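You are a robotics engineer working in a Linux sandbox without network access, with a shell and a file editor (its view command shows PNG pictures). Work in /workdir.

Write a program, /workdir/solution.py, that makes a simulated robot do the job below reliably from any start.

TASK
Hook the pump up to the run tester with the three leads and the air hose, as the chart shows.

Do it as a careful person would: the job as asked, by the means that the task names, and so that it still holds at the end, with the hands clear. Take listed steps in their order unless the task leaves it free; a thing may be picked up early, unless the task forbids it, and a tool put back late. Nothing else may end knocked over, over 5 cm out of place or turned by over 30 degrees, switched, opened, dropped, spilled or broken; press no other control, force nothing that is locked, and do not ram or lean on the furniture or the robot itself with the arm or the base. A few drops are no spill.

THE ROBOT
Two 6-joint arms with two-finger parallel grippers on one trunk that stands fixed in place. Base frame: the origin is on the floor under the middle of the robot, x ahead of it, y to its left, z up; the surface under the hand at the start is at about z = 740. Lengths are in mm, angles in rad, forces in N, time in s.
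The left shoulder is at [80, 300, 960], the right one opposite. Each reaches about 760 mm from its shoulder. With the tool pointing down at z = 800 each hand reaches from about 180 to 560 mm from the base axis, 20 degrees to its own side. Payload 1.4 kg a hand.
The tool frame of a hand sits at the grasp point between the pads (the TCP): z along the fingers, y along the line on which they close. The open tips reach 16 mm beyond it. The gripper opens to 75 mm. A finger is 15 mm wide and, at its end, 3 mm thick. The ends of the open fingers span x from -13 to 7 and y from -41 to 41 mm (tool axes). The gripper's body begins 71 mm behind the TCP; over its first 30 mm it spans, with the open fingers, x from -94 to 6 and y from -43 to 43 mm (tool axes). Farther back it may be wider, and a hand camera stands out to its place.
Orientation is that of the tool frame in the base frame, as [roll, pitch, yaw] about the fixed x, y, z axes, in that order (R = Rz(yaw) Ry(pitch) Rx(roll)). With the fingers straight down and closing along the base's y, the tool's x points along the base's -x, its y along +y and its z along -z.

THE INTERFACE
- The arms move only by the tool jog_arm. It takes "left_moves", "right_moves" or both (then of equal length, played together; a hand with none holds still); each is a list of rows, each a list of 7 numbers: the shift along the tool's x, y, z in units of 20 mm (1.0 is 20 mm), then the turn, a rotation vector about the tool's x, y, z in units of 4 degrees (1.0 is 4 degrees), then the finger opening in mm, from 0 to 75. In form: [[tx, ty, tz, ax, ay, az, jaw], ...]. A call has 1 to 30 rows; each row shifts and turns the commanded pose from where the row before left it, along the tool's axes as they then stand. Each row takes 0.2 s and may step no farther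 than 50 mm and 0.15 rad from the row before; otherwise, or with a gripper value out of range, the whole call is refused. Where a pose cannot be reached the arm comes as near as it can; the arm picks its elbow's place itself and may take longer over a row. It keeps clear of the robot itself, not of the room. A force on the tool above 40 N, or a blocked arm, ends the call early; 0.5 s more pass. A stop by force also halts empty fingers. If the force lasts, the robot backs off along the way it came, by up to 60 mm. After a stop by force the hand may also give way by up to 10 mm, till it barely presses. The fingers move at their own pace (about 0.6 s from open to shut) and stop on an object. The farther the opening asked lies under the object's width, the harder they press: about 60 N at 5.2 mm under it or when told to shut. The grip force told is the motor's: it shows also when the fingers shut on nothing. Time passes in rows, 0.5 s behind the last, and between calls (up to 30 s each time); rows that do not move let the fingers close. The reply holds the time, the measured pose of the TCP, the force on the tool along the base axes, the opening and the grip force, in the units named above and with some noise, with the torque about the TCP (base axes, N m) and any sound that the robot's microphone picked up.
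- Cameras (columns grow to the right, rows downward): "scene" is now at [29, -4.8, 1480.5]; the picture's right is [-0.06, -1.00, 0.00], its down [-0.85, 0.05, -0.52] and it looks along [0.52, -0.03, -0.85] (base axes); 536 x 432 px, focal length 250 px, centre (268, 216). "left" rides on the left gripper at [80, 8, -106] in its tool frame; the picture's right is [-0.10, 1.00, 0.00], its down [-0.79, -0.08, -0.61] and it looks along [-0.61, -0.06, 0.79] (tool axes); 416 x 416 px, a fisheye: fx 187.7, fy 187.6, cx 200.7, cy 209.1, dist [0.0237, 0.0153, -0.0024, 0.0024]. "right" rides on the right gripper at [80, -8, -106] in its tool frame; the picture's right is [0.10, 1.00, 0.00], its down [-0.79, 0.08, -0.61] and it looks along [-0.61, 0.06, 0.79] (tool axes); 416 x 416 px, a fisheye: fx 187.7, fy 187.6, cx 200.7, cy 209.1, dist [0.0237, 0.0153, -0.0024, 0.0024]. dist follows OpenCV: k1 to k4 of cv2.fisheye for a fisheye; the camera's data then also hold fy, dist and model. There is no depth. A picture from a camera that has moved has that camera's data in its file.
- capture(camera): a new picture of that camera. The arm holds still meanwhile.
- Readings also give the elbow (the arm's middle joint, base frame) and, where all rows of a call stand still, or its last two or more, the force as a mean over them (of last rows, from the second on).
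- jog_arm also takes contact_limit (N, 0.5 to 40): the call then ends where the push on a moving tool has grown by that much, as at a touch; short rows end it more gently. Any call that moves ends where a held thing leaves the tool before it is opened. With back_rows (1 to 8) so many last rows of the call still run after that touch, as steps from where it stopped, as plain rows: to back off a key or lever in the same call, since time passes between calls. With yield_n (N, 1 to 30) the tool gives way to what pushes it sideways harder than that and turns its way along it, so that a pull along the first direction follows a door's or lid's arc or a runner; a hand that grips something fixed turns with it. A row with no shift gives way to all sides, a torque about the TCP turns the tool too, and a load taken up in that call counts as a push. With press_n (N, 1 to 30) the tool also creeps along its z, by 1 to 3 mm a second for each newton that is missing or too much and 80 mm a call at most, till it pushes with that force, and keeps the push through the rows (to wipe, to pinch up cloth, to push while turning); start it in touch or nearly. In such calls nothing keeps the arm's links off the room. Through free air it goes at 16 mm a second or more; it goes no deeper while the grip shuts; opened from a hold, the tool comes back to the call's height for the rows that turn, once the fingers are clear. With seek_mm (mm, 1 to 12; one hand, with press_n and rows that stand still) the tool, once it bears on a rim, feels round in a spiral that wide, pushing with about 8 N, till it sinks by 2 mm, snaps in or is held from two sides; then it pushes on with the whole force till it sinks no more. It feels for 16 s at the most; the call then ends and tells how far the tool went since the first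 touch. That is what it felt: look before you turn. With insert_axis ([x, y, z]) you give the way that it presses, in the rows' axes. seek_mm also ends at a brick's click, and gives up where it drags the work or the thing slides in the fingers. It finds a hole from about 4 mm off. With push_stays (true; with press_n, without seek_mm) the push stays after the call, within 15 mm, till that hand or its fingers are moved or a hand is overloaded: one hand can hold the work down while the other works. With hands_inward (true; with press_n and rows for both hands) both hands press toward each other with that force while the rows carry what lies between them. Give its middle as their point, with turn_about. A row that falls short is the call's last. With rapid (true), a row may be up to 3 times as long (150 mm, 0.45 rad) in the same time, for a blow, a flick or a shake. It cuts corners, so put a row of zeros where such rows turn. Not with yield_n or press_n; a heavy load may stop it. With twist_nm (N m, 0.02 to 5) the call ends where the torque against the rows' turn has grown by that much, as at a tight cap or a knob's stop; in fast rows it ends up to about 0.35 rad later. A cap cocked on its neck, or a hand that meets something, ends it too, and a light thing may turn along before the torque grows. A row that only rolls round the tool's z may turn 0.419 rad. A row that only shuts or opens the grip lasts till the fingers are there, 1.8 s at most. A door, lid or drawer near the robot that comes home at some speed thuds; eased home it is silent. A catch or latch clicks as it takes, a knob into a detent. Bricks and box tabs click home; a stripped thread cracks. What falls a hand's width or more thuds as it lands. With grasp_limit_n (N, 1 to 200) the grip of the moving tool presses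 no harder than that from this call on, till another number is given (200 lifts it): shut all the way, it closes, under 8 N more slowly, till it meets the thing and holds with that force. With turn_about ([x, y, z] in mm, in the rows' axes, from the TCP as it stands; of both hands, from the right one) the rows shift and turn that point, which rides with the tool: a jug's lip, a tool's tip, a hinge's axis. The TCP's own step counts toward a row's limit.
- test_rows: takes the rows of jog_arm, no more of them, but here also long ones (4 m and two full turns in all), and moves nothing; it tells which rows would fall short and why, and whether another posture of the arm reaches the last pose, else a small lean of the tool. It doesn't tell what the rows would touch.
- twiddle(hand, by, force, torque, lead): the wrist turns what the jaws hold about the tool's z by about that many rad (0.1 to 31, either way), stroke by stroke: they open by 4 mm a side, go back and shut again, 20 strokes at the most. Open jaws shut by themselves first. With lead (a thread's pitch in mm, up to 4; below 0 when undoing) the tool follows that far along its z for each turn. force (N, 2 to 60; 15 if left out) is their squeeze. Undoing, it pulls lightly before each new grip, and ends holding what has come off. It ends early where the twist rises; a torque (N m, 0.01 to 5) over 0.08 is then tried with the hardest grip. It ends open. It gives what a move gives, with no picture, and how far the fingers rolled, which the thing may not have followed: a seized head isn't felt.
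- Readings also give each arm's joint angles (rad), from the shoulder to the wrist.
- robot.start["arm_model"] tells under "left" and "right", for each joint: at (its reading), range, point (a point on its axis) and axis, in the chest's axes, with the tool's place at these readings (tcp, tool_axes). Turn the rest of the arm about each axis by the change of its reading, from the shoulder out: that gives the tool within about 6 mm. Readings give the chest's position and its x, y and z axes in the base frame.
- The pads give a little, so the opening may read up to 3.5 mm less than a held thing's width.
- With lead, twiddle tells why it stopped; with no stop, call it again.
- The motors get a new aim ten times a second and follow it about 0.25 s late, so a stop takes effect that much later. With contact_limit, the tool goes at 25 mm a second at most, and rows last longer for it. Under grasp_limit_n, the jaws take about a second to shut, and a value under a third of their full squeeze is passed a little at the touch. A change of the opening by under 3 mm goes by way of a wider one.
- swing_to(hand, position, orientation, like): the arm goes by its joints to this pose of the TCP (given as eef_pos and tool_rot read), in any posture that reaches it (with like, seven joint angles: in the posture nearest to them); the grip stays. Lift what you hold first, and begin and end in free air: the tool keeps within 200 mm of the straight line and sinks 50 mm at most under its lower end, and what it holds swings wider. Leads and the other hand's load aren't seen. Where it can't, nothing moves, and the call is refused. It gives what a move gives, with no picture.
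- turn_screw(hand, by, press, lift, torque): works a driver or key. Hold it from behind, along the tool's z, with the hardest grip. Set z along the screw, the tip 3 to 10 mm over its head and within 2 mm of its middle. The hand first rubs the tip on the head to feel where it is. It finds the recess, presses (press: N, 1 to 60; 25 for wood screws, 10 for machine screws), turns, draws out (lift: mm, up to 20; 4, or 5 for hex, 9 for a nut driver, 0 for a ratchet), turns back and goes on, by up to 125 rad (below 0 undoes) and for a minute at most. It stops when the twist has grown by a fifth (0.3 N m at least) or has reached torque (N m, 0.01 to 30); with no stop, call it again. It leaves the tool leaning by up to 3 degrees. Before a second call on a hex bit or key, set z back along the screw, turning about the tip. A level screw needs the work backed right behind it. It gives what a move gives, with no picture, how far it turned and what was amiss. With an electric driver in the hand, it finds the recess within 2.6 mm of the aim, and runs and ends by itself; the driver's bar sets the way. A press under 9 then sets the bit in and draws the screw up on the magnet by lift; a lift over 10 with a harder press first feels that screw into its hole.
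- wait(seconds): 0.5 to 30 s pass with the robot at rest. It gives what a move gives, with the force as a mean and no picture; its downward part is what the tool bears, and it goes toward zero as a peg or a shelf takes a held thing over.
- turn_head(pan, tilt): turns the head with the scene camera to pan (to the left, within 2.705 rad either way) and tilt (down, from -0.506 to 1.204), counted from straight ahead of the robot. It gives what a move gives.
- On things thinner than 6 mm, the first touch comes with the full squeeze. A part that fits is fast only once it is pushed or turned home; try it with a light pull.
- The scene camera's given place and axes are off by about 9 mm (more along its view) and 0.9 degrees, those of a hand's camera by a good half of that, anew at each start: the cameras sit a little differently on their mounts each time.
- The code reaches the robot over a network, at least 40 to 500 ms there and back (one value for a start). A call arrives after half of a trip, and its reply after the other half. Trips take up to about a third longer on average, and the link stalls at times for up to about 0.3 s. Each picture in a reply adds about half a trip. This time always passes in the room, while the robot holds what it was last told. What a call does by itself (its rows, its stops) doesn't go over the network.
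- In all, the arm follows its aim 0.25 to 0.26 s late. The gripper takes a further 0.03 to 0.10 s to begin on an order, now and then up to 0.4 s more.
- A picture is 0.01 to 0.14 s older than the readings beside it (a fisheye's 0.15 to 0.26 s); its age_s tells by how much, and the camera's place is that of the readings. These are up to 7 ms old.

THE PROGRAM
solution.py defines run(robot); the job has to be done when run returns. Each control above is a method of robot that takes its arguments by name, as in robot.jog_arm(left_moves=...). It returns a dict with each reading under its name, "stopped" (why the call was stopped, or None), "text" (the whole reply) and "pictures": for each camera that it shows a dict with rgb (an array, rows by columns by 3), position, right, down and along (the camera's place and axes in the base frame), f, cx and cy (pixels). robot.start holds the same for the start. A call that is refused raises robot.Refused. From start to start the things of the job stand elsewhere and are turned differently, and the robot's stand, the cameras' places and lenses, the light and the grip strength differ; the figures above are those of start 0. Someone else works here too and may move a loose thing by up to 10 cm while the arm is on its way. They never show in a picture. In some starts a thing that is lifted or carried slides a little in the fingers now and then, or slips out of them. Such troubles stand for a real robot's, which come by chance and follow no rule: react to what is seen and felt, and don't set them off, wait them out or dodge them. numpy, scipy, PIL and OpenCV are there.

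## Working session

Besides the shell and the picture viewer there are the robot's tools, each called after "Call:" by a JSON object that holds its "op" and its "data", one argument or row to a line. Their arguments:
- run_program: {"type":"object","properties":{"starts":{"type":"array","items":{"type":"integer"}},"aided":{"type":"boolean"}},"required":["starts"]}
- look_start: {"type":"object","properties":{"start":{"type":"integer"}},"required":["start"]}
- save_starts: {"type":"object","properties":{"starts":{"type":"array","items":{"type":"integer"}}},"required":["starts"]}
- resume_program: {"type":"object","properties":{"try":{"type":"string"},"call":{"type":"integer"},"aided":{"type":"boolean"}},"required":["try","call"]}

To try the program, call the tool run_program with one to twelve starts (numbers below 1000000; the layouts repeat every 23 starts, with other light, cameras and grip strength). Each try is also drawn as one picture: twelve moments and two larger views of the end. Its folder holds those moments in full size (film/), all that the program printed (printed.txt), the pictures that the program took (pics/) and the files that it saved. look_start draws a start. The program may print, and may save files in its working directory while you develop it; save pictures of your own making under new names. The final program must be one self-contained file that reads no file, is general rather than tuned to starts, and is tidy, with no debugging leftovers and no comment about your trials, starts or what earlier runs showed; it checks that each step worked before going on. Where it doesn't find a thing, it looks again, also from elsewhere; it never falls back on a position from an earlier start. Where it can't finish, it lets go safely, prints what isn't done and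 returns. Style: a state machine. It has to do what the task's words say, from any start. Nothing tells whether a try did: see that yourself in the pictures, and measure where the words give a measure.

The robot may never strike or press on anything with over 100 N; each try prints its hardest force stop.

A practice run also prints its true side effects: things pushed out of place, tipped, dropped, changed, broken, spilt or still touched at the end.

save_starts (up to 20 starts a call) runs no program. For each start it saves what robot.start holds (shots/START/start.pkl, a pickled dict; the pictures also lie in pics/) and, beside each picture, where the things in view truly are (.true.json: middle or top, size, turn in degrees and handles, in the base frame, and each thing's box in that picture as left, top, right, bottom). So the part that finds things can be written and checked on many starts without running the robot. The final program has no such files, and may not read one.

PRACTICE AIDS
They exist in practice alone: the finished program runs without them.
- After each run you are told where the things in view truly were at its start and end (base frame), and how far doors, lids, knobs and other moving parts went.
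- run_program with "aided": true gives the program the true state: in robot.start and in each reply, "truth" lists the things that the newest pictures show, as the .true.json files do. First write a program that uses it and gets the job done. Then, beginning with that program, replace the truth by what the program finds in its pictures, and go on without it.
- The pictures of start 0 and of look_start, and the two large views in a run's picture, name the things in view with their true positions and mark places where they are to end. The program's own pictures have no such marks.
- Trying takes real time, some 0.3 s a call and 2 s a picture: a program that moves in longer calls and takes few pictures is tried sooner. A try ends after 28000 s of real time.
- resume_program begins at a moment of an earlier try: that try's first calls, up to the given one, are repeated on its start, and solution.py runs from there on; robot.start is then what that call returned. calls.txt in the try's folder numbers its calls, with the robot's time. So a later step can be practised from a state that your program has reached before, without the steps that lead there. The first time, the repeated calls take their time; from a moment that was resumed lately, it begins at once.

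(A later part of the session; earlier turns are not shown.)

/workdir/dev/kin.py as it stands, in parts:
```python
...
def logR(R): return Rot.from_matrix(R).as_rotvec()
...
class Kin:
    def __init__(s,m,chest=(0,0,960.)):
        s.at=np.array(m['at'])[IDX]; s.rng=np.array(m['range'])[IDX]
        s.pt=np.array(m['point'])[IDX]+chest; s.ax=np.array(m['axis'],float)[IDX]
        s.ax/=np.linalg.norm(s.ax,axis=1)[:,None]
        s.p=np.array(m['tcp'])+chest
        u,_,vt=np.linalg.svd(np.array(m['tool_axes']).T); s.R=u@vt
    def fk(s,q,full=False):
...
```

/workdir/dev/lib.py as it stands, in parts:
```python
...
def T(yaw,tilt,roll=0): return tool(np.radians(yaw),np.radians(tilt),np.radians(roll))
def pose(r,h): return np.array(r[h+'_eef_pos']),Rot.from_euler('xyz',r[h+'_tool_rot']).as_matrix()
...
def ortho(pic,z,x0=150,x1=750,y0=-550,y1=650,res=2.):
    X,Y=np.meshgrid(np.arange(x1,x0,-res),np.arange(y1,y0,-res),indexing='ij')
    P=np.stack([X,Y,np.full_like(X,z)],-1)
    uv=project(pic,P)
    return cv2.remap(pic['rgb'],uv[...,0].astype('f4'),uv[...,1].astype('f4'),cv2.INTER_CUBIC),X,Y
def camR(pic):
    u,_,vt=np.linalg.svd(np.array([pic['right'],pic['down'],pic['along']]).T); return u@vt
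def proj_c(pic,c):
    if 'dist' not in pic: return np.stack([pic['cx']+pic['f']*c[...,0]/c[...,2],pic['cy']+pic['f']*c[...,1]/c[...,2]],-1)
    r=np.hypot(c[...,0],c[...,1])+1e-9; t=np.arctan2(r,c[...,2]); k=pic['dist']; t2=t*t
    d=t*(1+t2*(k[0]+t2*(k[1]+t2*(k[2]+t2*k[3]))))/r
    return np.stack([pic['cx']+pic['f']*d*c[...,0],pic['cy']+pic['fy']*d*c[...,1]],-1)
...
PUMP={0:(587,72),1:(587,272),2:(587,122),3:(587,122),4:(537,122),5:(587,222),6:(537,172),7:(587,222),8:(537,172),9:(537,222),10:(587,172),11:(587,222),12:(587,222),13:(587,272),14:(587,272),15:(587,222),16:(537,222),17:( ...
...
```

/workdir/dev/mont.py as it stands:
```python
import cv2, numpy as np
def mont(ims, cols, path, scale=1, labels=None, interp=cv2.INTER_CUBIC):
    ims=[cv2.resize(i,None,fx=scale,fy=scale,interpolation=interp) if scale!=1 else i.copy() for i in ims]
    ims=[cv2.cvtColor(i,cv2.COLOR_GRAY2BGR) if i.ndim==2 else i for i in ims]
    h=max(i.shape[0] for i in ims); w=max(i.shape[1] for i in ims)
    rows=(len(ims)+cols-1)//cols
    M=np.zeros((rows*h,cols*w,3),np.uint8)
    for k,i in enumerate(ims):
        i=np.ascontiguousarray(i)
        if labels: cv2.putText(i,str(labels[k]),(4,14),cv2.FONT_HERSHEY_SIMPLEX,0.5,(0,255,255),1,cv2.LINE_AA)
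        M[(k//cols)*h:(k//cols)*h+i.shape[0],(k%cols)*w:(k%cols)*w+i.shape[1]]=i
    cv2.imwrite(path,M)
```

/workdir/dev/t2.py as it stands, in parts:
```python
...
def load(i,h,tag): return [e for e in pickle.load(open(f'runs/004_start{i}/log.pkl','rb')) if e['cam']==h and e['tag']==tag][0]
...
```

View /workdir/v/a.png

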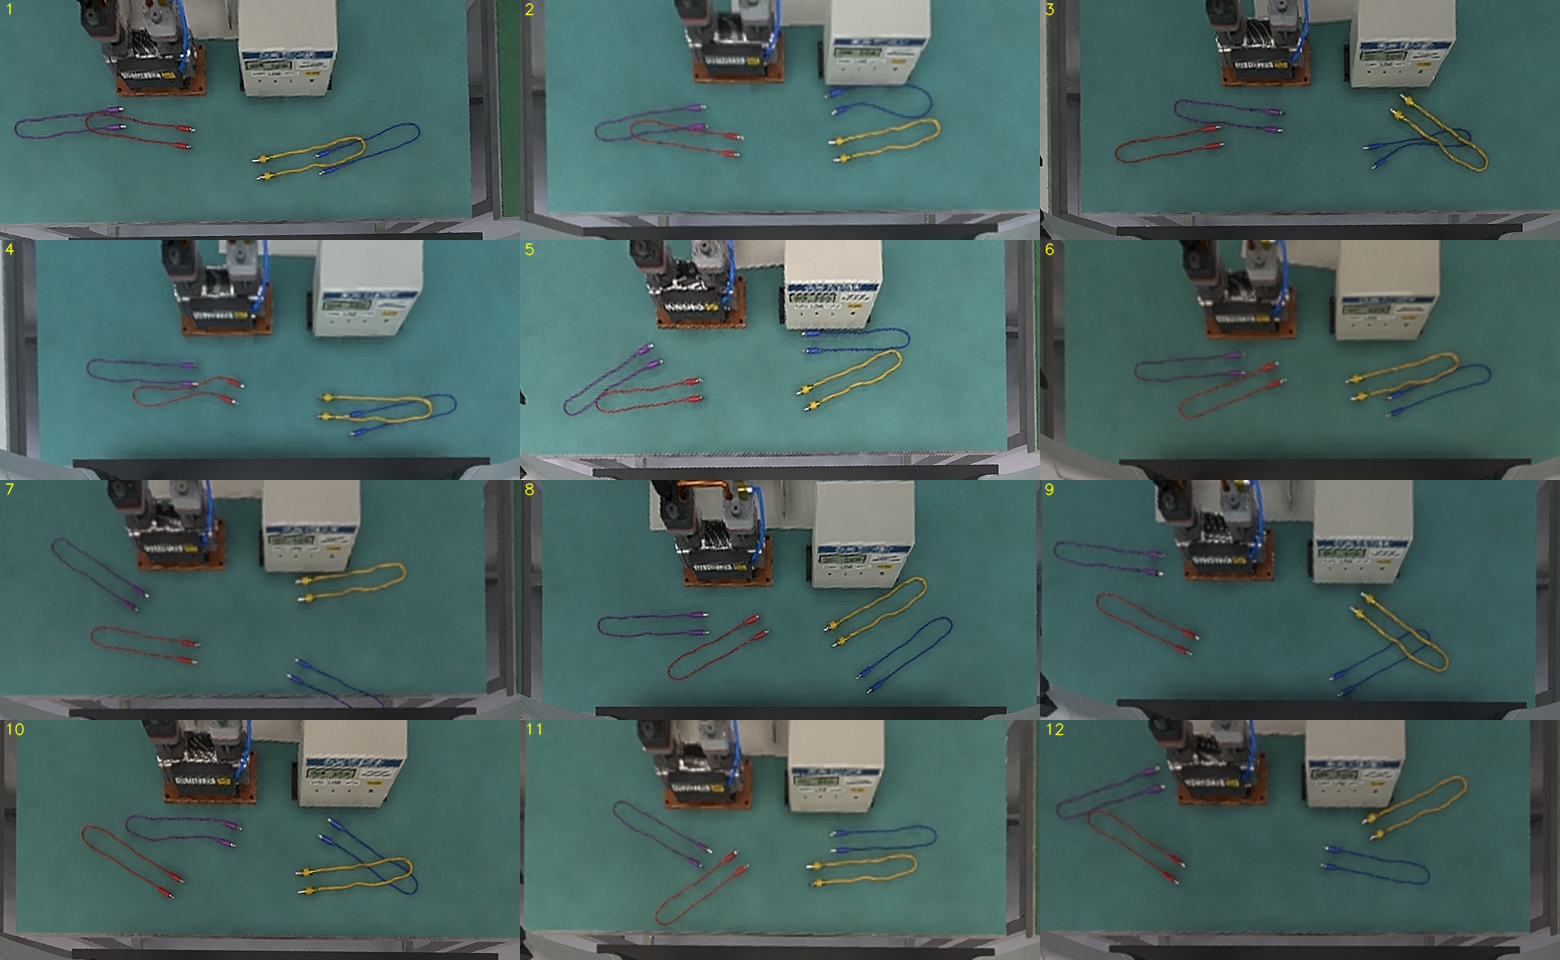

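```bash
cd /workdir; cat > dev/t12.py <<'E'
import sys,glob,pickle,json; sys.path.insert(0,'dev')
from lib import *
from mont import mont
ims=[]
for i in (0,9):
    L=pickle.load(open(f'runs/007_start{i}/log.pkl','rb'))
    for e in L:
        if e['tag']=='jaw' and (e['cam']=='left')==(i==0): ims.append(e['pic']['rgb'][...,::-1])
mont(ims,3,'v/a.png',scale=1.25)
E
python3 dev/t12.py
```

```text
(no output)
```

View /workdir/v/a.png

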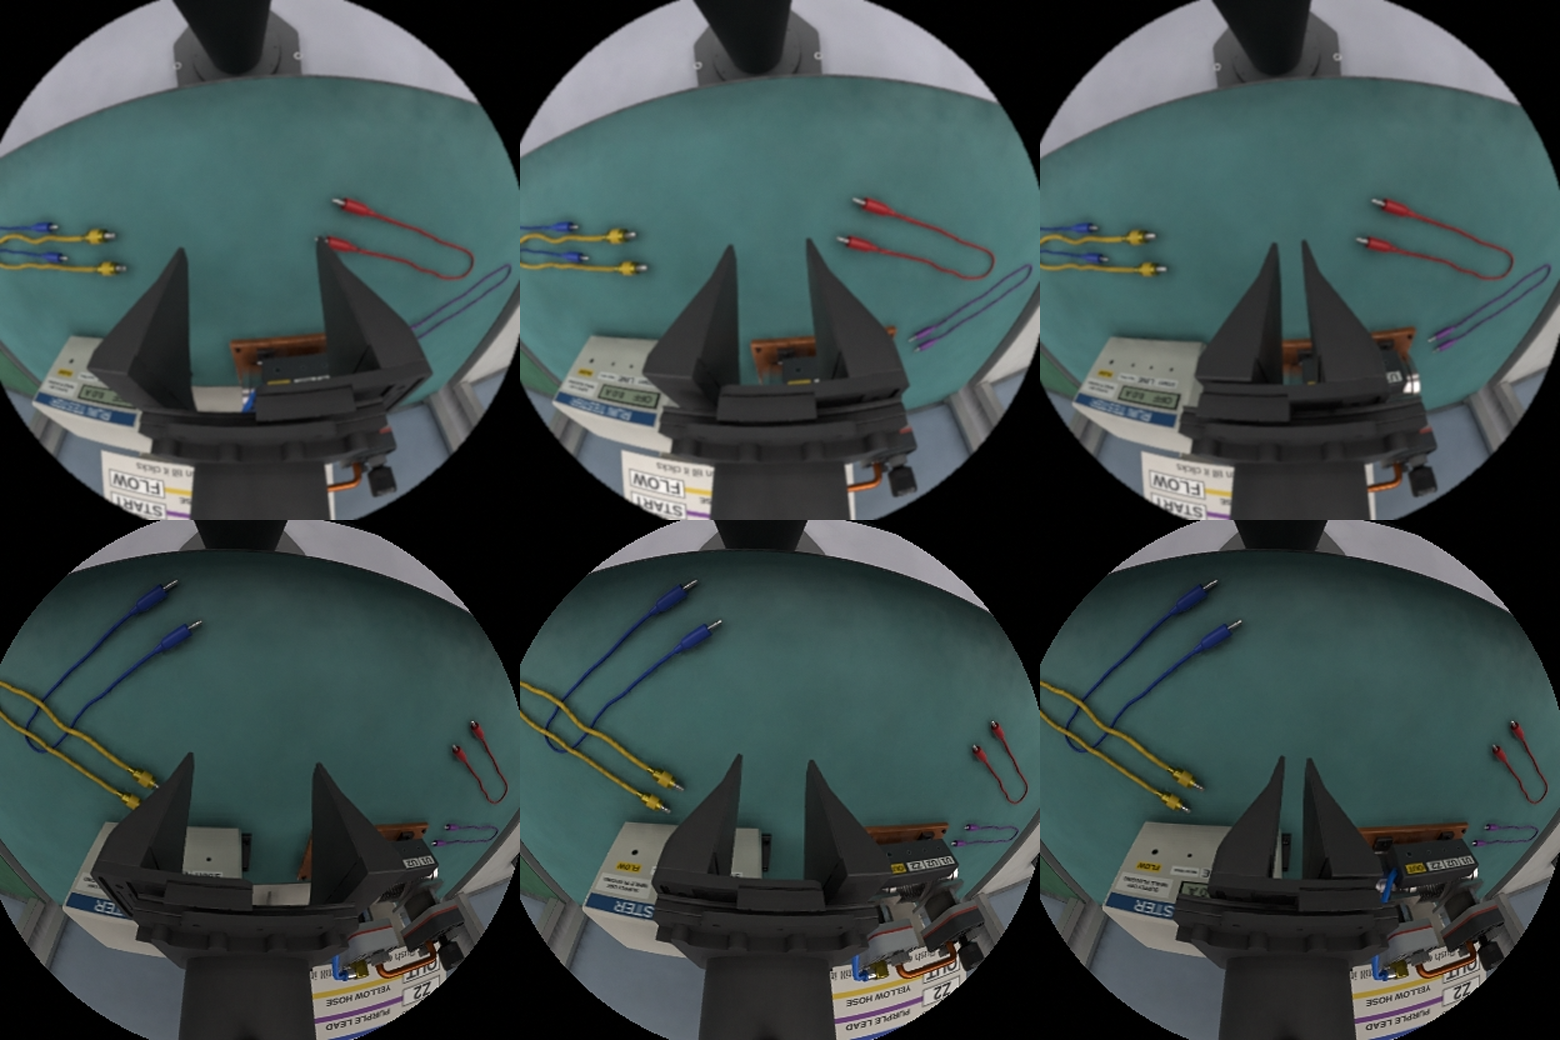

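```bash
cd /workdir; cat > dev/t12.py <<'E'
import os; os.environ['OPENBLAS_NUM_THREADS']='1'
import sys,glob,pickle,json; sys.path.insert(0,'dev')
from lib import *
from scipy.optimize import least_squares
np.set_printoptions(suppress=True,linewidth=200,precision=2)
def tips(pic,Rc,tc,j,TIP):
    g=pic['rgb'].astype('f4'); c=cv2.GaussianBlur(g[...,1]-g[...,0],(0,0),.6)
    out=[]
    for sg in (-1,1):
        P=np.array([TIP[0],sg*(j/2+TIP[1]),TIP[2]])
        u0=proj_c(pic,(P-tc)@Rc); u1=proj_c(pic,(P+[0,sg*2.,-12]-tc)@Rc)
        a=(u0-u1)/np.linalg.norm(u0-u1); b=np.array([-a[1],a[0]])
        S,Tt=np.meshgrid(np.arange(-24,24,.25),np.arange(-22,22,.25),indexing='ij')
        uv=(u0+S[...,None]*a+Tt[...,None]*b).astype('f4')
        w=cv2.remap(c,uv[...,0],uv[...,1],cv2.INTER_CUBIC)
        mat=np.median(w[S>0]); fin=np.percentile(w[S<-18],10)
        m=(w<(mat+fin)/2).astype('u1')
        n,lab=cv2.connectedComponents(m)
        best=None
        for k in set(lab[0])-{0}:
            mm=lab==k; top=S[mm].max(); sel=mm&(S>top-4); t=Tt[sel].mean()
            if best is None or abs(t)<abs(best[1]): best=(top,t)
        out.append((P,u0+best[0]*a+best[1]*b))
    return out
for i in (0,3,7,9,13,17):
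    L=pickle.load(open(f'runs/007_start{i}/log.pkl','rb'))
    for h in ('left','right'):
        W=[]
        for e in L:
            if e['cam']==h:
                p,R=pose(e['r'],h); pic=e['pic']; W.append(np.r_[R.T@(pic['position']-p),np.degrees(logR((R.T@camR(pic)).T@(pose(L[1]['r'],'left')[1].T@camR(L[1]['pic']))))])
        W=np.array(W); obs=[]
        for e in L:
            if e['tag']=='jaw' and e['cam']==h:
                p,R=pose(e['r'],h); pic=e['pic']; Rc=R.T@camR(pic); tc=R.T@(pic['position']-p)
                obs+=tips(pic,Rc,tc,e['r'][h+'_opening'],(6,1.5,16))
        P=np.array([o[0] for o in obs]); U=np.array([o[1] for o in obs])
        s=least_squares(lambda x:(proj_c(pic,(P-tc-x)@Rc)-U).ravel(),np.zeros(3),loss='soft_l1',f_scale=.5)
        print(i,h,'tc',W[:,:3].mean(0),'sd',W.std(0),'d',s.x,'camframe',s.x@Rc,'res',np.abs(s.fun).max().round(2))
print(W)
E
python3 dev/t12.py
```

```text
0 left tc [  78.92    7.51 -105.9 ] sd [0.2  0.36 0.3  0.03 0.05 0.03] d [-1.76  0.64 12.26] camframe [ 0.81 -6.17 10.73] res 8.17
0 right tc [  79.08   -7.48 -106.  ] sd [0.25 0.36 0.4  0.05 0.06 0.04] d [-2.4  -2.65  4.42] camframe [-2.87 -1.02  4.8 ] res 1.97
3 left tc [  79.19    6.8  -106.27] sd [0.3  0.32 0.55 0.04 0.04 0.03] d [ 0.62  7.6  -2.82] camframe [ 7.5   0.65 -3.06] res 0.67
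3 right tc [  78.77   -8.13 -105.77] sd [0.29 0.42 0.61 0.04 0.06 0.05] d [ 3.97  1.83 -1.26] camframe [ 2.2  -2.22 -3.3 ] res 22.01
7 left tc [  79.35    8.59 -106.31] sd [0.46 0.32 0.37 0.04 0.06 0.05] d [ 1.65 -0.21  0.15] camframe [-0.37 -1.37 -0.88] res 1.14
7 right tc [  79.72   -7.2  -106.83] sd [0.31 0.32 0.41 0.04 0.08 0.04] d [-0.12  5.47  3.16] camframe [ 5.43 -1.42  2.89] res 0.87
9 left tc [  79.11    7.18 -105.98] sd [0.36 0.51 0.49 0.04 0.1  0.06] d [ 1.39 -0.61 -6.79] camframe [-0.75  3.11 -6.18] res 0.81
9 right tc [  78.96   -7.64 -105.96] sd [0.26 0.51 0.38 0.05 0.07 0.05] d [ 2.6  -2.5   0.43] camframe [-2.24 -2.5  -1.39] res 0.46
13 left tc [  79.51    8.51 -106.59] sd [0.45 0.38 0.47 0.1  0.06 0.07] d [-0.26 -0.88 -3.84] camframe [-0.85  2.63 -2.83] res 1.01
13 right tc [  79.66   -7.88 -106.88] sd [0.37 0.31 0.39 0.05 0.1  0.06] d [11.17 -4.38 -6.31] camframe [ -3.28  -5.27 -12.05] res 0.57
17 left tc [  78.89    7.47 -105.73] sd [0.33 0.68 0.49 0.07 0.13 0.11] d [ 23.75  14.38 -40.41] camframe [ 11.92   4.94 -47.3 ] res 8.09
17 right tc [  79.03   -7.36 -106.03] sd [0.29 0.47 0.48 0.09 0.05 0.05] d [ 4.96  3.41 -4.03] camframe [ 3.87 -1.17 -6.01] res 6.41
[[  78.78   -7.23 -106.76   -0.03   -6.86    8.87]
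 [  78.98   -7.06 -106.74   -0.     -6.84    8.89]
 [  78.89   -7.29 -106.83   -0.06   -6.92    8.84]
 [  79.76   -8.62 -106.04    0.2    -6.96    8.93]
 [  79.08   -7.65 -105.31   -0.16   -6.94    8.93]
 [  78.87   -7.59 -105.35   -0.15   -6.87    8.96]
 [  78.99   -7.05 -106.44   -0.07   -6.99    8.95]
 [  78.68   -7.4  -105.77   -0.11   -6.88    9.  ]
 [  78.9    -7.79 -105.87   -0.16   -6.95    8.94]
 [  79.33   -7.88 -105.26   -0.16   -6.86    8.92]
 [  79.16   -6.68 -105.86    0.04   -6.83    8.97]
 [  79.28   -6.94 -105.87    0.02   -6.96    8.95]
 [  79.06   -6.95 -106.37    0.02   -6.86    8.98]
 [  79.41   -6.93 -105.98    0.03   -6.89    9.07]
 [  78.95   -7.77 -105.78   -0.07   -6.95    8.91]
 [  78.49   -7.45 -106.46   -0.09   -6.94    8.95]
 [  78.93   -6.87 -105.9    -0.07   -6.95    8.94]]
```

```bash
cd /workdir; cat > dev/t12.py <<'E'
import os; os.environ['OPENBLAS_NUM_THREADS']='1'
import sys,glob,pickle,json; sys.path.insert(0,'dev')
from lib import *
from mont import mont
np.set_printoptions(suppress=True,linewidth=200,precision=2)
ims=[];ims2=[]
for i in (0,3,7,9,13,17):
    L=pickle.load(open(f'runs/007_start{i}/log.pkl','rb'))
    tr=[t for t in L[0]['truth'] if 'plug' in t['name']] if isinstance(L[0]['truth'],list) else None
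    seen=set()
    for t in sorted(tr,key=lambda t:t['name']):
        if t['name'] in seen: continue
        seen.add(t['name']); c=np.array(t['centre'])
        im,_,_=ortho(L[0]['pic'],746,c[0]-45,c[0]+45,c[1]-55,c[1]+55,.6); ims.append(im[...,::-1])
        h='left' if t['name'][0] in 'rp' else 'right'
        e=[e for e in L if e['tag']=='jaw' and e['cam']==h][-1]
        im,_,_=ortho(e['pic'],746,c[0]-45,c[0]+45,c[1]-55,c[1]+55,.6); ims.append(im[...,::-1])
mont(ims,8,'v/a.png')
E
python3 dev/t12.py
```

```text
(no output)
```

View /workdir/v/a.png

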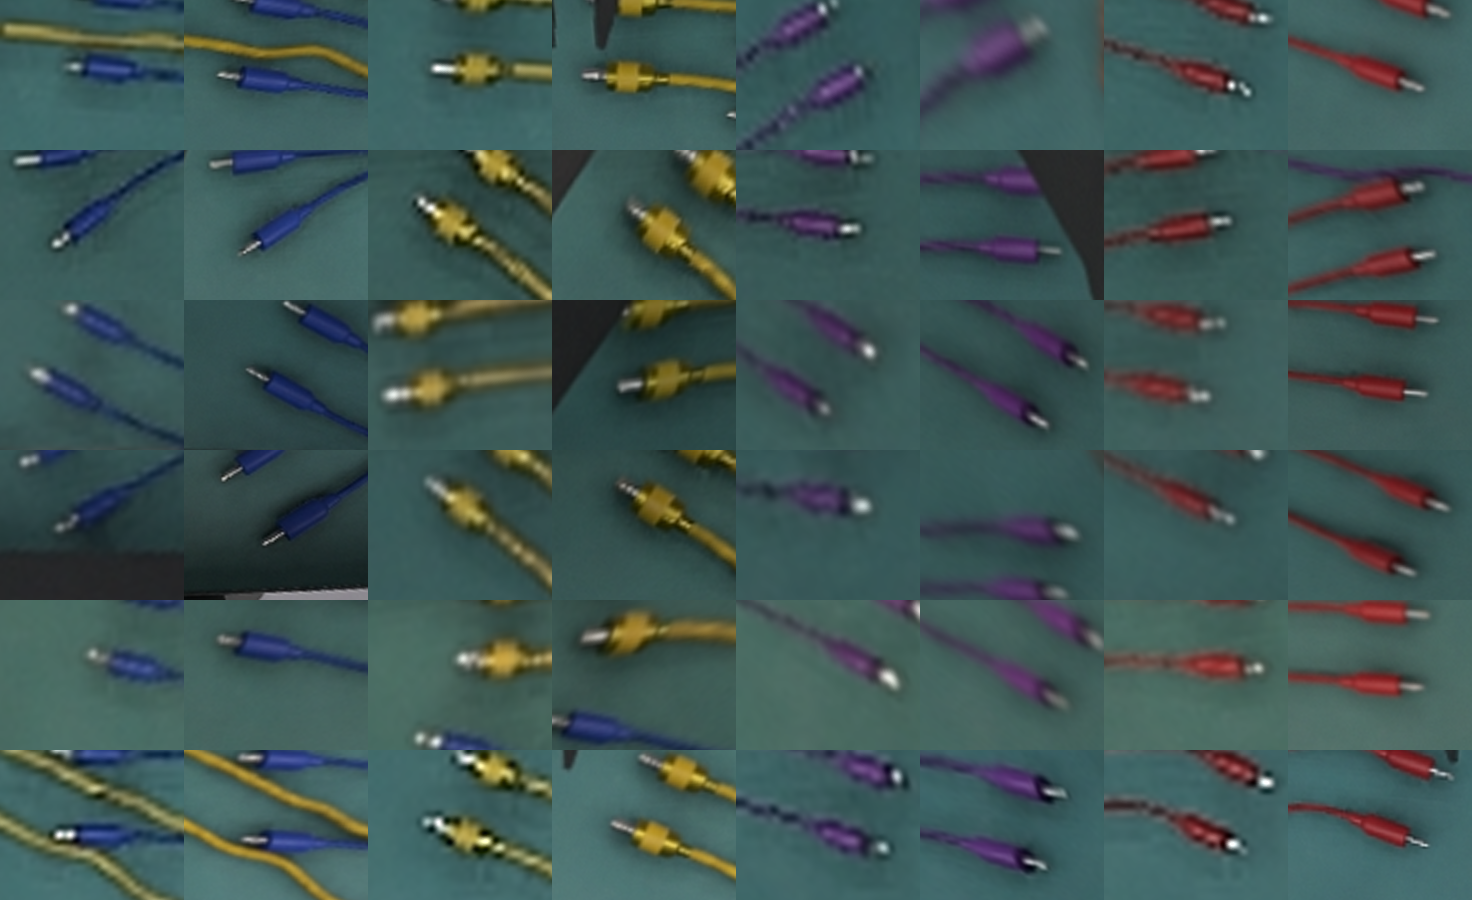

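```bash
mkdir -p /workdir/src && cd /workdir && cat > src/a_head.py <<'E'
"""Hook a pump up to a run tester with three leads and an air hose.

Poses are 4 x 4 matrices in the base frame (mm).  A plug's frame lies at its
shoulder, a socket's at its mouth; both have x along the way in and z up.
"""
import base64
from dataclasses import dataclass, field
from itertools import product

import cv2
import numpy as np
from scipy.optimize import least_squares
from scipy.spatial.transform import Rotation

TABLE = 740.0
E
cat > src/b_geom.py <<'E'


# ---------------------------------------------------------------- geometry

def shift(x=0.0, y=0.0, z=0.0):
    pose = np.eye(4)
    pose[:3, 3] = x, y, z
    return pose


def turn(x=0.0, y=0.0, z=0.0):
    """The pose that turns by this rotation vector, in degrees."""
    pose = np.eye(4)
    pose[:3, :3] = Rotation.from_rotvec([x, y, z], degrees=True).as_matrix()
    return pose


def rotvec(pose):
    return Rotation.from_matrix(pose[..., :3, :3]).as_rotvec(degrees=True)


def inv(pose):
    return np.linalg.inv(pose)


def carry(pose, points):
    return np.asarray(points, float) @ np.swapaxes(pose[..., :3, :3], -1, -2) + (
        pose[..., None, :3, 3] if pose.ndim > 2 else pose[:3, 3])


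def from_axes(axes, place):
    left, _, right = np.linalg.svd(np.array(axes, float).T)
    pose = shift(*place)
    pose[:3, :3] = left @ right
    return pose


def heading(pose):
    return np.degrees(np.arctan2(pose[1, 0], pose[0, 0]))


def distance(a, b):
    return np.linalg.norm(a[:3, 3] - b[:3, 3])


def hand(lean=0.0, roll=0.0):
    """Tool axes for fingers that lean toward x, rolled about x, camera behind."""
    return turn(x=roll) @ turn(y=-lean) @ np.diag([-1.0, 1.0, -1.0, 1.0])


def line(a, b, step):
    """Poses on the straight way from a (left out) to b, at most step apart."""
    spin = rotvec(inv(a) @ b)
    count = int(max(distance(a, b) / step, np.linalg.norm(spin) / 6)) + 1
    return np.array([shift(*(b - a)[:3, 3] * part) @ a @ turn(*spin * part)
                     for part in np.arange(1, count + 1) / count])


class Chain:
    """Kinematics of one arm, for many postures at once."""
    JOINTS = [0, 1, 3, 4, 5, 6]

    def __init__(self, model, chest):
        self.zero, self.limits, point, axis = (
            np.array(model[key], float)[self.JOINTS] for key in ('at', 'range', 'point', 'axis'))
        self.point = point + chest
        self.axis = axis / np.linalg.norm(axis, axis=1, keepdims=True)
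        self.skew = np.cross(np.eye(3), self.axis[:, None])
        self.tool = from_axes(model['tool_axes'], np.add(model['tcp'], chest))

    def links(self, angles):
        """Tool poses, and a point on each joint's axis and that axis."""
        change = (np.atleast_2d(angles) - self.zero)[..., None, None]
        steps = np.tile(np.eye(4), (len(change), 6, 1, 1))
        steps[..., :3, :3] += np.sin(change) * self.skew + (1 - np.cos(change)) * (self.skew @ self.skew)
        steps[..., :3, 3] = self.point - (steps[..., :3, :3] @ self.point[..., None])[..., 0]
        for joint in range(1, 6):
            steps[:, joint] = steps[:, joint - 1] @ steps[:, joint]
        points = (steps[..., :3, :3] @ self.point[..., None])[..., 0] + steps[..., :3, 3]
        axes = (steps[..., :3, :3] @ self.axis[..., None])[..., 0]
        return steps[:, 5] @ self.tool, points, axes

    def forward(self, angles):
        poses = self.links(angles)[0]
        return poses if np.ndim(angles) > 1 else poses[0]

    def solve(self, poses):
        """Joint angles for each pose, and whether they reach it."""
        wrist = carry(poses, [[0, 0, -166]])[:, 0] - self.point[0]
        angles = np.tile([0.0, 0.6, 1.4, 0.5, 1.57, 0.0], (len(poses), 1))
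        angles[:, 0] = np.arctan2(wrist[:, 1], wrist[:, 0]) * self.axis[0, 2]
        miss = np.full(len(poses), np.inf)
        busy = np.arange(len(poses))
        for _ in range(30):
            tool, points, axes = self.links(angles[busy])
            goal = poses[busy]
            error = np.hstack([goal[:, :3, 3] - tool[:, :3, 3],
                               150 * np.radians(rotvec(goal[:, :3, :3] @ tool[:, :3, :3].transpose(0, 2, 1)))])
            miss[busy] = np.linalg.norm(error, axis=1)
            slope = np.concatenate([np.cross(axes, tool[:, None, :3, 3] - points), 150 * axes], 2)
            step = np.linalg.solve(slope @ slope.transpose(0, 2, 1) + 10 * np.eye(6), slope @ error[..., None])[..., 0]
            step /= np.maximum(1, np.abs(step).max(1, keepdims=True) / 0.5)
            angles[busy] = np.clip(angles[busy] + step, self.limits[:, 0] - 0.15, self.limits[:, 1] + 0.15)
            busy = busy[miss[busy] > 0.02]
            if not len(busy):
                break
        return angles, miss < 0.5

    def room(self, angles):
        """How far the joint nearest to its stop is from it."""
        return np.minimum(angles - self.limits[:, 0], self.limits[:, 1] - angles).min(-1)


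# ------------------------------------------------------------------ cameras

class View:
    """A picture with its lens and the camera's pose."""

    def __init__(self, picture):
        self.rgb = picture['rgb'].astype(np.float32)
        self.pose = from_axes([picture[key] for key in ('right', 'down', 'along')], picture['position'])
        self.focal = np.array([picture['f'], picture.get('fy', picture['f'])])
        self.centre = np.array([picture['cx'], picture['cy']])
        self.fisheye = picture.get('dist')
        self.free = np.ones(self.rgb.shape[:2], np.float32)

    def image_of(self, local):
        """Pixels of points given in the camera's axes."""
        if self.fisheye is None:
            return self.centre + self.focal * local[..., :2] / np.maximum(local[..., 2:], 1)
        radius = np.linalg.norm(local[..., :2], axis=-1, keepdims=True) + 1e-9
        angle = np.arctan2(radius, local[..., 2:])
        bent = angle * np.polyval([*self.fisheye[::-1], 1], angle ** 2)
        return self.centre + self.focal * local[..., :2] * bent / radius

    def pixels(self, points):
        return self.image_of(carry(inv(self.pose), points))

    def sample(self, image, points, blend=cv2.INTER_LINEAR):
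        """What an image of this view shows at a 2D array of points."""
        return cv2.remap(image, self.pixels(points).astype(np.float32), None, blend)

    def pixel_size(self, point):
        return np.linalg.norm(point - self.pose[:3, 3]) / self.focal[0]


def blur(image, sigma):
    return cv2.GaussianBlur(image, (0, 0), sigma) if sigma > 0.2 else image


def gray(rgb):
    return rgb @ np.array([0.3, 0.59, 0.11], np.float32)
E
cat > dev/mktpl.py <<'E'
import pickle,cv2,numpy as np,base64,textwrap
out='\n\n# --------------------------------------------- the two front panels, 1 px a mm\n'
for n in ('pump','tester'):
    D=pickle.load(open(f'dev/tpl_{n}.pkl','rb')); c=D['col']; print(n,c.shape,D['box'],c.min(),c.max())
    c=cv2.GaussianBlur(c.astype('f4'),(0,0),.5)[::2,::2]
    c=np.clip(c*min(1,250/c.max()),0,255).round().astype('u1')
    ok,b=cv2.imencode('.jpg',c[...,::-1],[cv2.IMWRITE_JPEG_QUALITY,85,cv2.IMWRITE_JPEG_OPTIMIZE,1])
    s=base64.b64encode(b).decode(); print(c.shape,len(s))
    cv2.imwrite(f'v/{n}.png',cv2.resize(cv2.imdecode(b,1),None,fx=5,fy=5,interpolation=cv2.INTER_CUBIC))
    out+=f'\n{n.upper()}_FACE = """\n'+'\n'.join(textwrap.wrap(s,116))+'"""\n'
open('src/y_faces.py','w').write(out)
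import sys; sys.path.insert(0,'dev'); from mont import mont
mont([cv2.imread('v/tester.png'),cv2.imread('v/pump.png')],2,'v/a.png')
E
python3 dev/mktpl.py
```

```text
pump (95, 253, 3) (-18, 108, -33, 14) -2.5410827863781447 122.09294184057507
(48, 127, 3) 1828
tester (201, 375, 3) (-32, 155, -84, 16) -2.6742930945831542 136.96982950287025
(101, 188, 3) 4636
```

View /workdir/v/a.png

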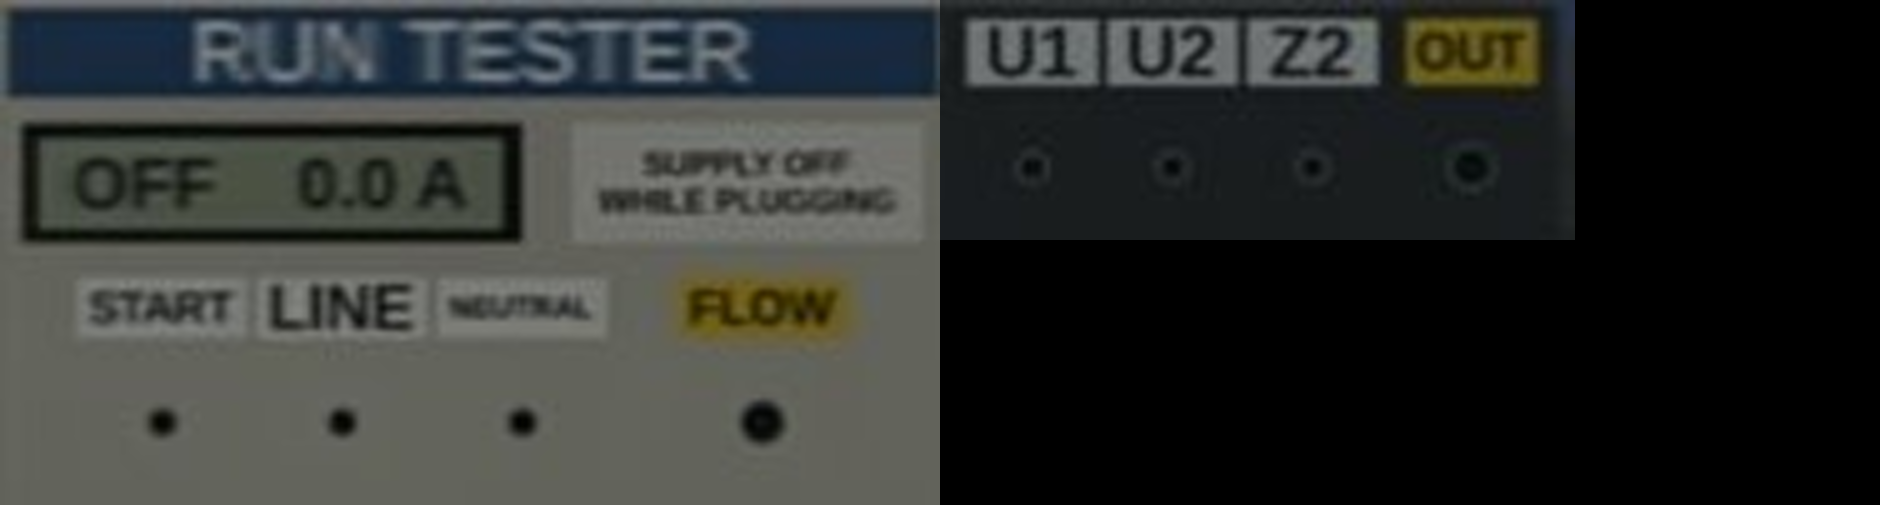

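```bash
cd /workdir && sed -i 's/c\*min(1,250\/c.max())/c*(240\/c.max())/; s/JPEG_QUALITY,85/JPEG_QUALITY,80/' dev/mktpl.py && python3 dev/mktpl.py && cat > src/c_panel.py <<'E'


# ------------------------------------------------------------------- panels

class Panel:
    """A front panel.  Its frame is that of its leftmost socket."""

    def __init__(self, face, left, top, sockets, height, solids):
        picture = cv2.imdecode(np.frombuffer(base64.b64decode(face), np.uint8), cv2.IMREAD_COLOR)
        self.rgb = picture[..., ::-1].astype(np.float32)
        self.left, self.top, self.sockets, self.height, self.solids = left, top, sockets, height, solids
        self.points = self.grid(1)
        self.middle = self.points.mean((0, 1))
        self.pose = None

    def grid(self, step, wide=0, high=0):
        rows, columns = self.rgb.shape[:2]
        z, y = np.meshgrid(self.top - np.arange(-high, rows + high, step),
                           self.left - np.arange(-wide, columns + wide, step), indexing='ij')
        return np.stack([np.zeros_like(y), y, z], -1).astype(float)

    def socket(self, label):
        return self.pose @ shift(y=-self.sockets[label])

    def search(self, view, guesses, wide, high):
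        """The best match within wide and high of any guessed pose, and its score."""
        size = view.pixel_size(guesses[len(guesses) // 2][:3, 3])
        step = max(2, int(size))
        face = blur(self.rgb, 0.8 * size)[::step, ::step]
        points = self.grid(step, wide, high)
        best = -1, None
        for guess in guesses:
            scores = cv2.matchTemplate(view.sample(view.rgb, carry(guess, points)), face, cv2.TM_CCOEFF_NORMED)
            _, score, _, (column, row) = cv2.minMaxLoc(scores)
            if score > best[0]:
                best = score, guess @ shift(0, wide - column * step, high - row * step)
        return best

    def align(self, view, pose, blurs, trust=0.0):
        """Fit the face to the picture; trust holds its turn near the given one."""
        start = pose
        for sigma in blurs:
            image = blur(gray(view.rgb), sigma)
            size = view.pixel_size(carry(pose, self.middle))
            face = blur(gray(self.rgb), np.sqrt(max(0, (sigma ** 2 + 0.4) * size ** 2 - 0.4)))
            down, across = np.gradient(face)
            ridge = cv2.Laplacian(blur(face, 0.8), -1)
            weights = np.ones_like(face)
            for _ in range(12):
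                world = carry(pose, self.points)
                seen = view.sample(view.free, world) > 0.99
                if seen.mean() < 0.15:
                    return pose, 0.0
                points, value, weight = self.points[seen], face[seen], weights[seen]
                found = view.sample(image, world, cv2.INTER_CUBIC)[seen]
                plane = np.column_stack([np.ones(len(points)), points[:, 1:] / 100])
                light = np.column_stack([plane * value[:, None], plane, ridge[seen]])
                for _ in range(2):
                    gains = np.linalg.lstsq(light * weight[:, None], found * weight, rcond=None)[0]
                    error = found - light @ gains
                    spread = 2.2 * np.median(np.abs(error)) + 0.12 * abs(gains[0]) * value.std() + 0.1
                    weight = 1 / (1 + (error / spread) ** 2)
                weights[seen] = weight
                sight = points - (inv(pose) @ view.pose)[:3, 3]
                slope = np.column_stack([np.zeros(len(points)), across[seen], down[seen]])
                slope[:, 0] = -(slope * sight).sum(1) / sight[:, 0]
                slope *= (plane @ gains[:3])[:, None]
                system = np.hstack([slope, np.radians(np.cross(points, slope)), light]) * (weight / spread)[:, None]
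                hold = trust * np.eye(3, system.shape[1], 3)
                step = np.linalg.lstsq(np.vstack([system, hold]),
                                       np.r_[error * weight / spread, trust * rotvec(inv(pose) @ start)], rcond=None)[0]
                pose = pose @ shift(*step[:3]) @ turn(*step[3:6])
                if np.abs(step[:6]).max() < 0.02:
                    break
        covariance = np.cov(found, value, aweights=weight)
        match = covariance[0, 1] / np.sqrt(covariance[0, 0] * covariance[1, 1] + 1e-9)
        return pose, match


def make_panels():
    """Solids are boxes in the panel's frame: x from, to, y from, to, z from, to."""
    pump = Panel(PUMP_FACE, 18, 33, {'U1': 0, 'U2': 28, 'Z2': 56, 'OUT': 88}, 60,
                 [(0, 120, -110, 20, -60, 36), (-12, 125, -168, 58, -60, -46), (8, 120, -160, 52, -60, 170)])
    tester = Panel(TESTER_FACE, 32, 84, {'START': 0, 'LINE': 36, 'NEUTRAL': 72, 'FLOW': 120}, 62,
                   [(0, 190, -158, 36, -62, 90), (15, 110, 30, 60, -62, 0)])
    return pump, tester
E
cat > dev/build.py <<'E'
import glob
def build(extra=''):
    return ''.join(open(f).read() for f in sorted(glob.glob('/workdir/src/*.py')))
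if __name__=='__main__':
    open('/workdir/dev/core.py','w').write(build())
E
python3 dev/build.py; cat > dev/t13.py <<'E'
import os; os.environ['OPENBLAS_NUM_THREADS']='1'
import sys,glob,pickle,time; sys.path.insert(0,'dev')
from core import *
from lib import PUMP
np.set_printoptions(suppress=True,linewidth=200,precision=2)
P=make_panels()
for f in sorted(glob.glob('runs/00[47]_*/log.pkl')):
    i=int(f.split('start')[1].split('/')[0]); L=pickle.load(open(f,'rb'))
    v=View([e for e in L if e['cam']=='scene'][0]['pic']); t=time.time(); o=[]
    for p in P:
        s,T=p.search(v,[shift(x,0,TABLE+p.height) for x in range(350,720,4)],600,0)
        o+=[round(s,2),(T[:3,3]-[*PUMP[i],0]).round()]
    print(i,*o,round(time.time()-t,1))
E
python3 dev/t13.py
```

```text
pump (95, 253, 3) (-18, 108, -33, 14) -2.5410827863781447 122.09294184057507
(48, 127, 3) 2104
tester (201, 375, 3) (-32, 155, -84, 16) -2.6742930945831542 136.96982950287025
(101, 188, 3) 5228
1 0.88 [-81.  67. 800.] 0.86 [ -77. -224.  802.] 1.6
10 0.9 [-49.  47. 800.] 0.85 [ -53. -259.  802.] 1.5
11 0.95 [-65.  51. 800.] 0.78 [ -73. -231.  802.] 1.7
12 0.94 [-53.  63. 800.] 0.89 [ -57. -228.  802.] 1.6
2 0.95 [-49.  73. 800.] 0.82 [ -53. -221.  802.] 1.6
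3 0.91 [-57.  55. 800.] 0.85 [ -57. -233.  802.] 1.5
4 0.95 [-31.  55. 800.] 0.84 [ -31. -242.  802.] 1.6
5 0.9 [-61.  69. 800.] 0.82 [ -61. -222.  802.] 1.7
6 0.95 [-39.  44. 800.] 0.88 [ -39. -247.  802.] 1.6
7 0.9 [-65.  69. 800.] 0.86 [ -69. -222.  802.] 1.6
8 0.88 [-59.  53. 800.] 0.84 [ -59. -238.  802.] 1.6
9 0.95 [-43.  48. 800.] 0.88 [ -47. -243.  802.] 1.8
0 0.87 [-61.  45. 800.] 0.78 [ -53. -243.  802.] 1.7
13 0.93 [-49.  34. 800.] 0.86 [ -49. -260.  802.] 1.6
17 0.88 [-67.  40. 800.] 0.73 [ -71. -240.  802.] 1.2
3 0.91 [-57.  55. 800.] 0.85 [ -57. -233.  802.] 1.7
7 0.9 [-65.  69. 800.] 0.86 [ -69. -222.  802.] 1.6
9 0.95 [-43.  48. 800.] 0.88 [ -47. -243.  802.] 1.6
```

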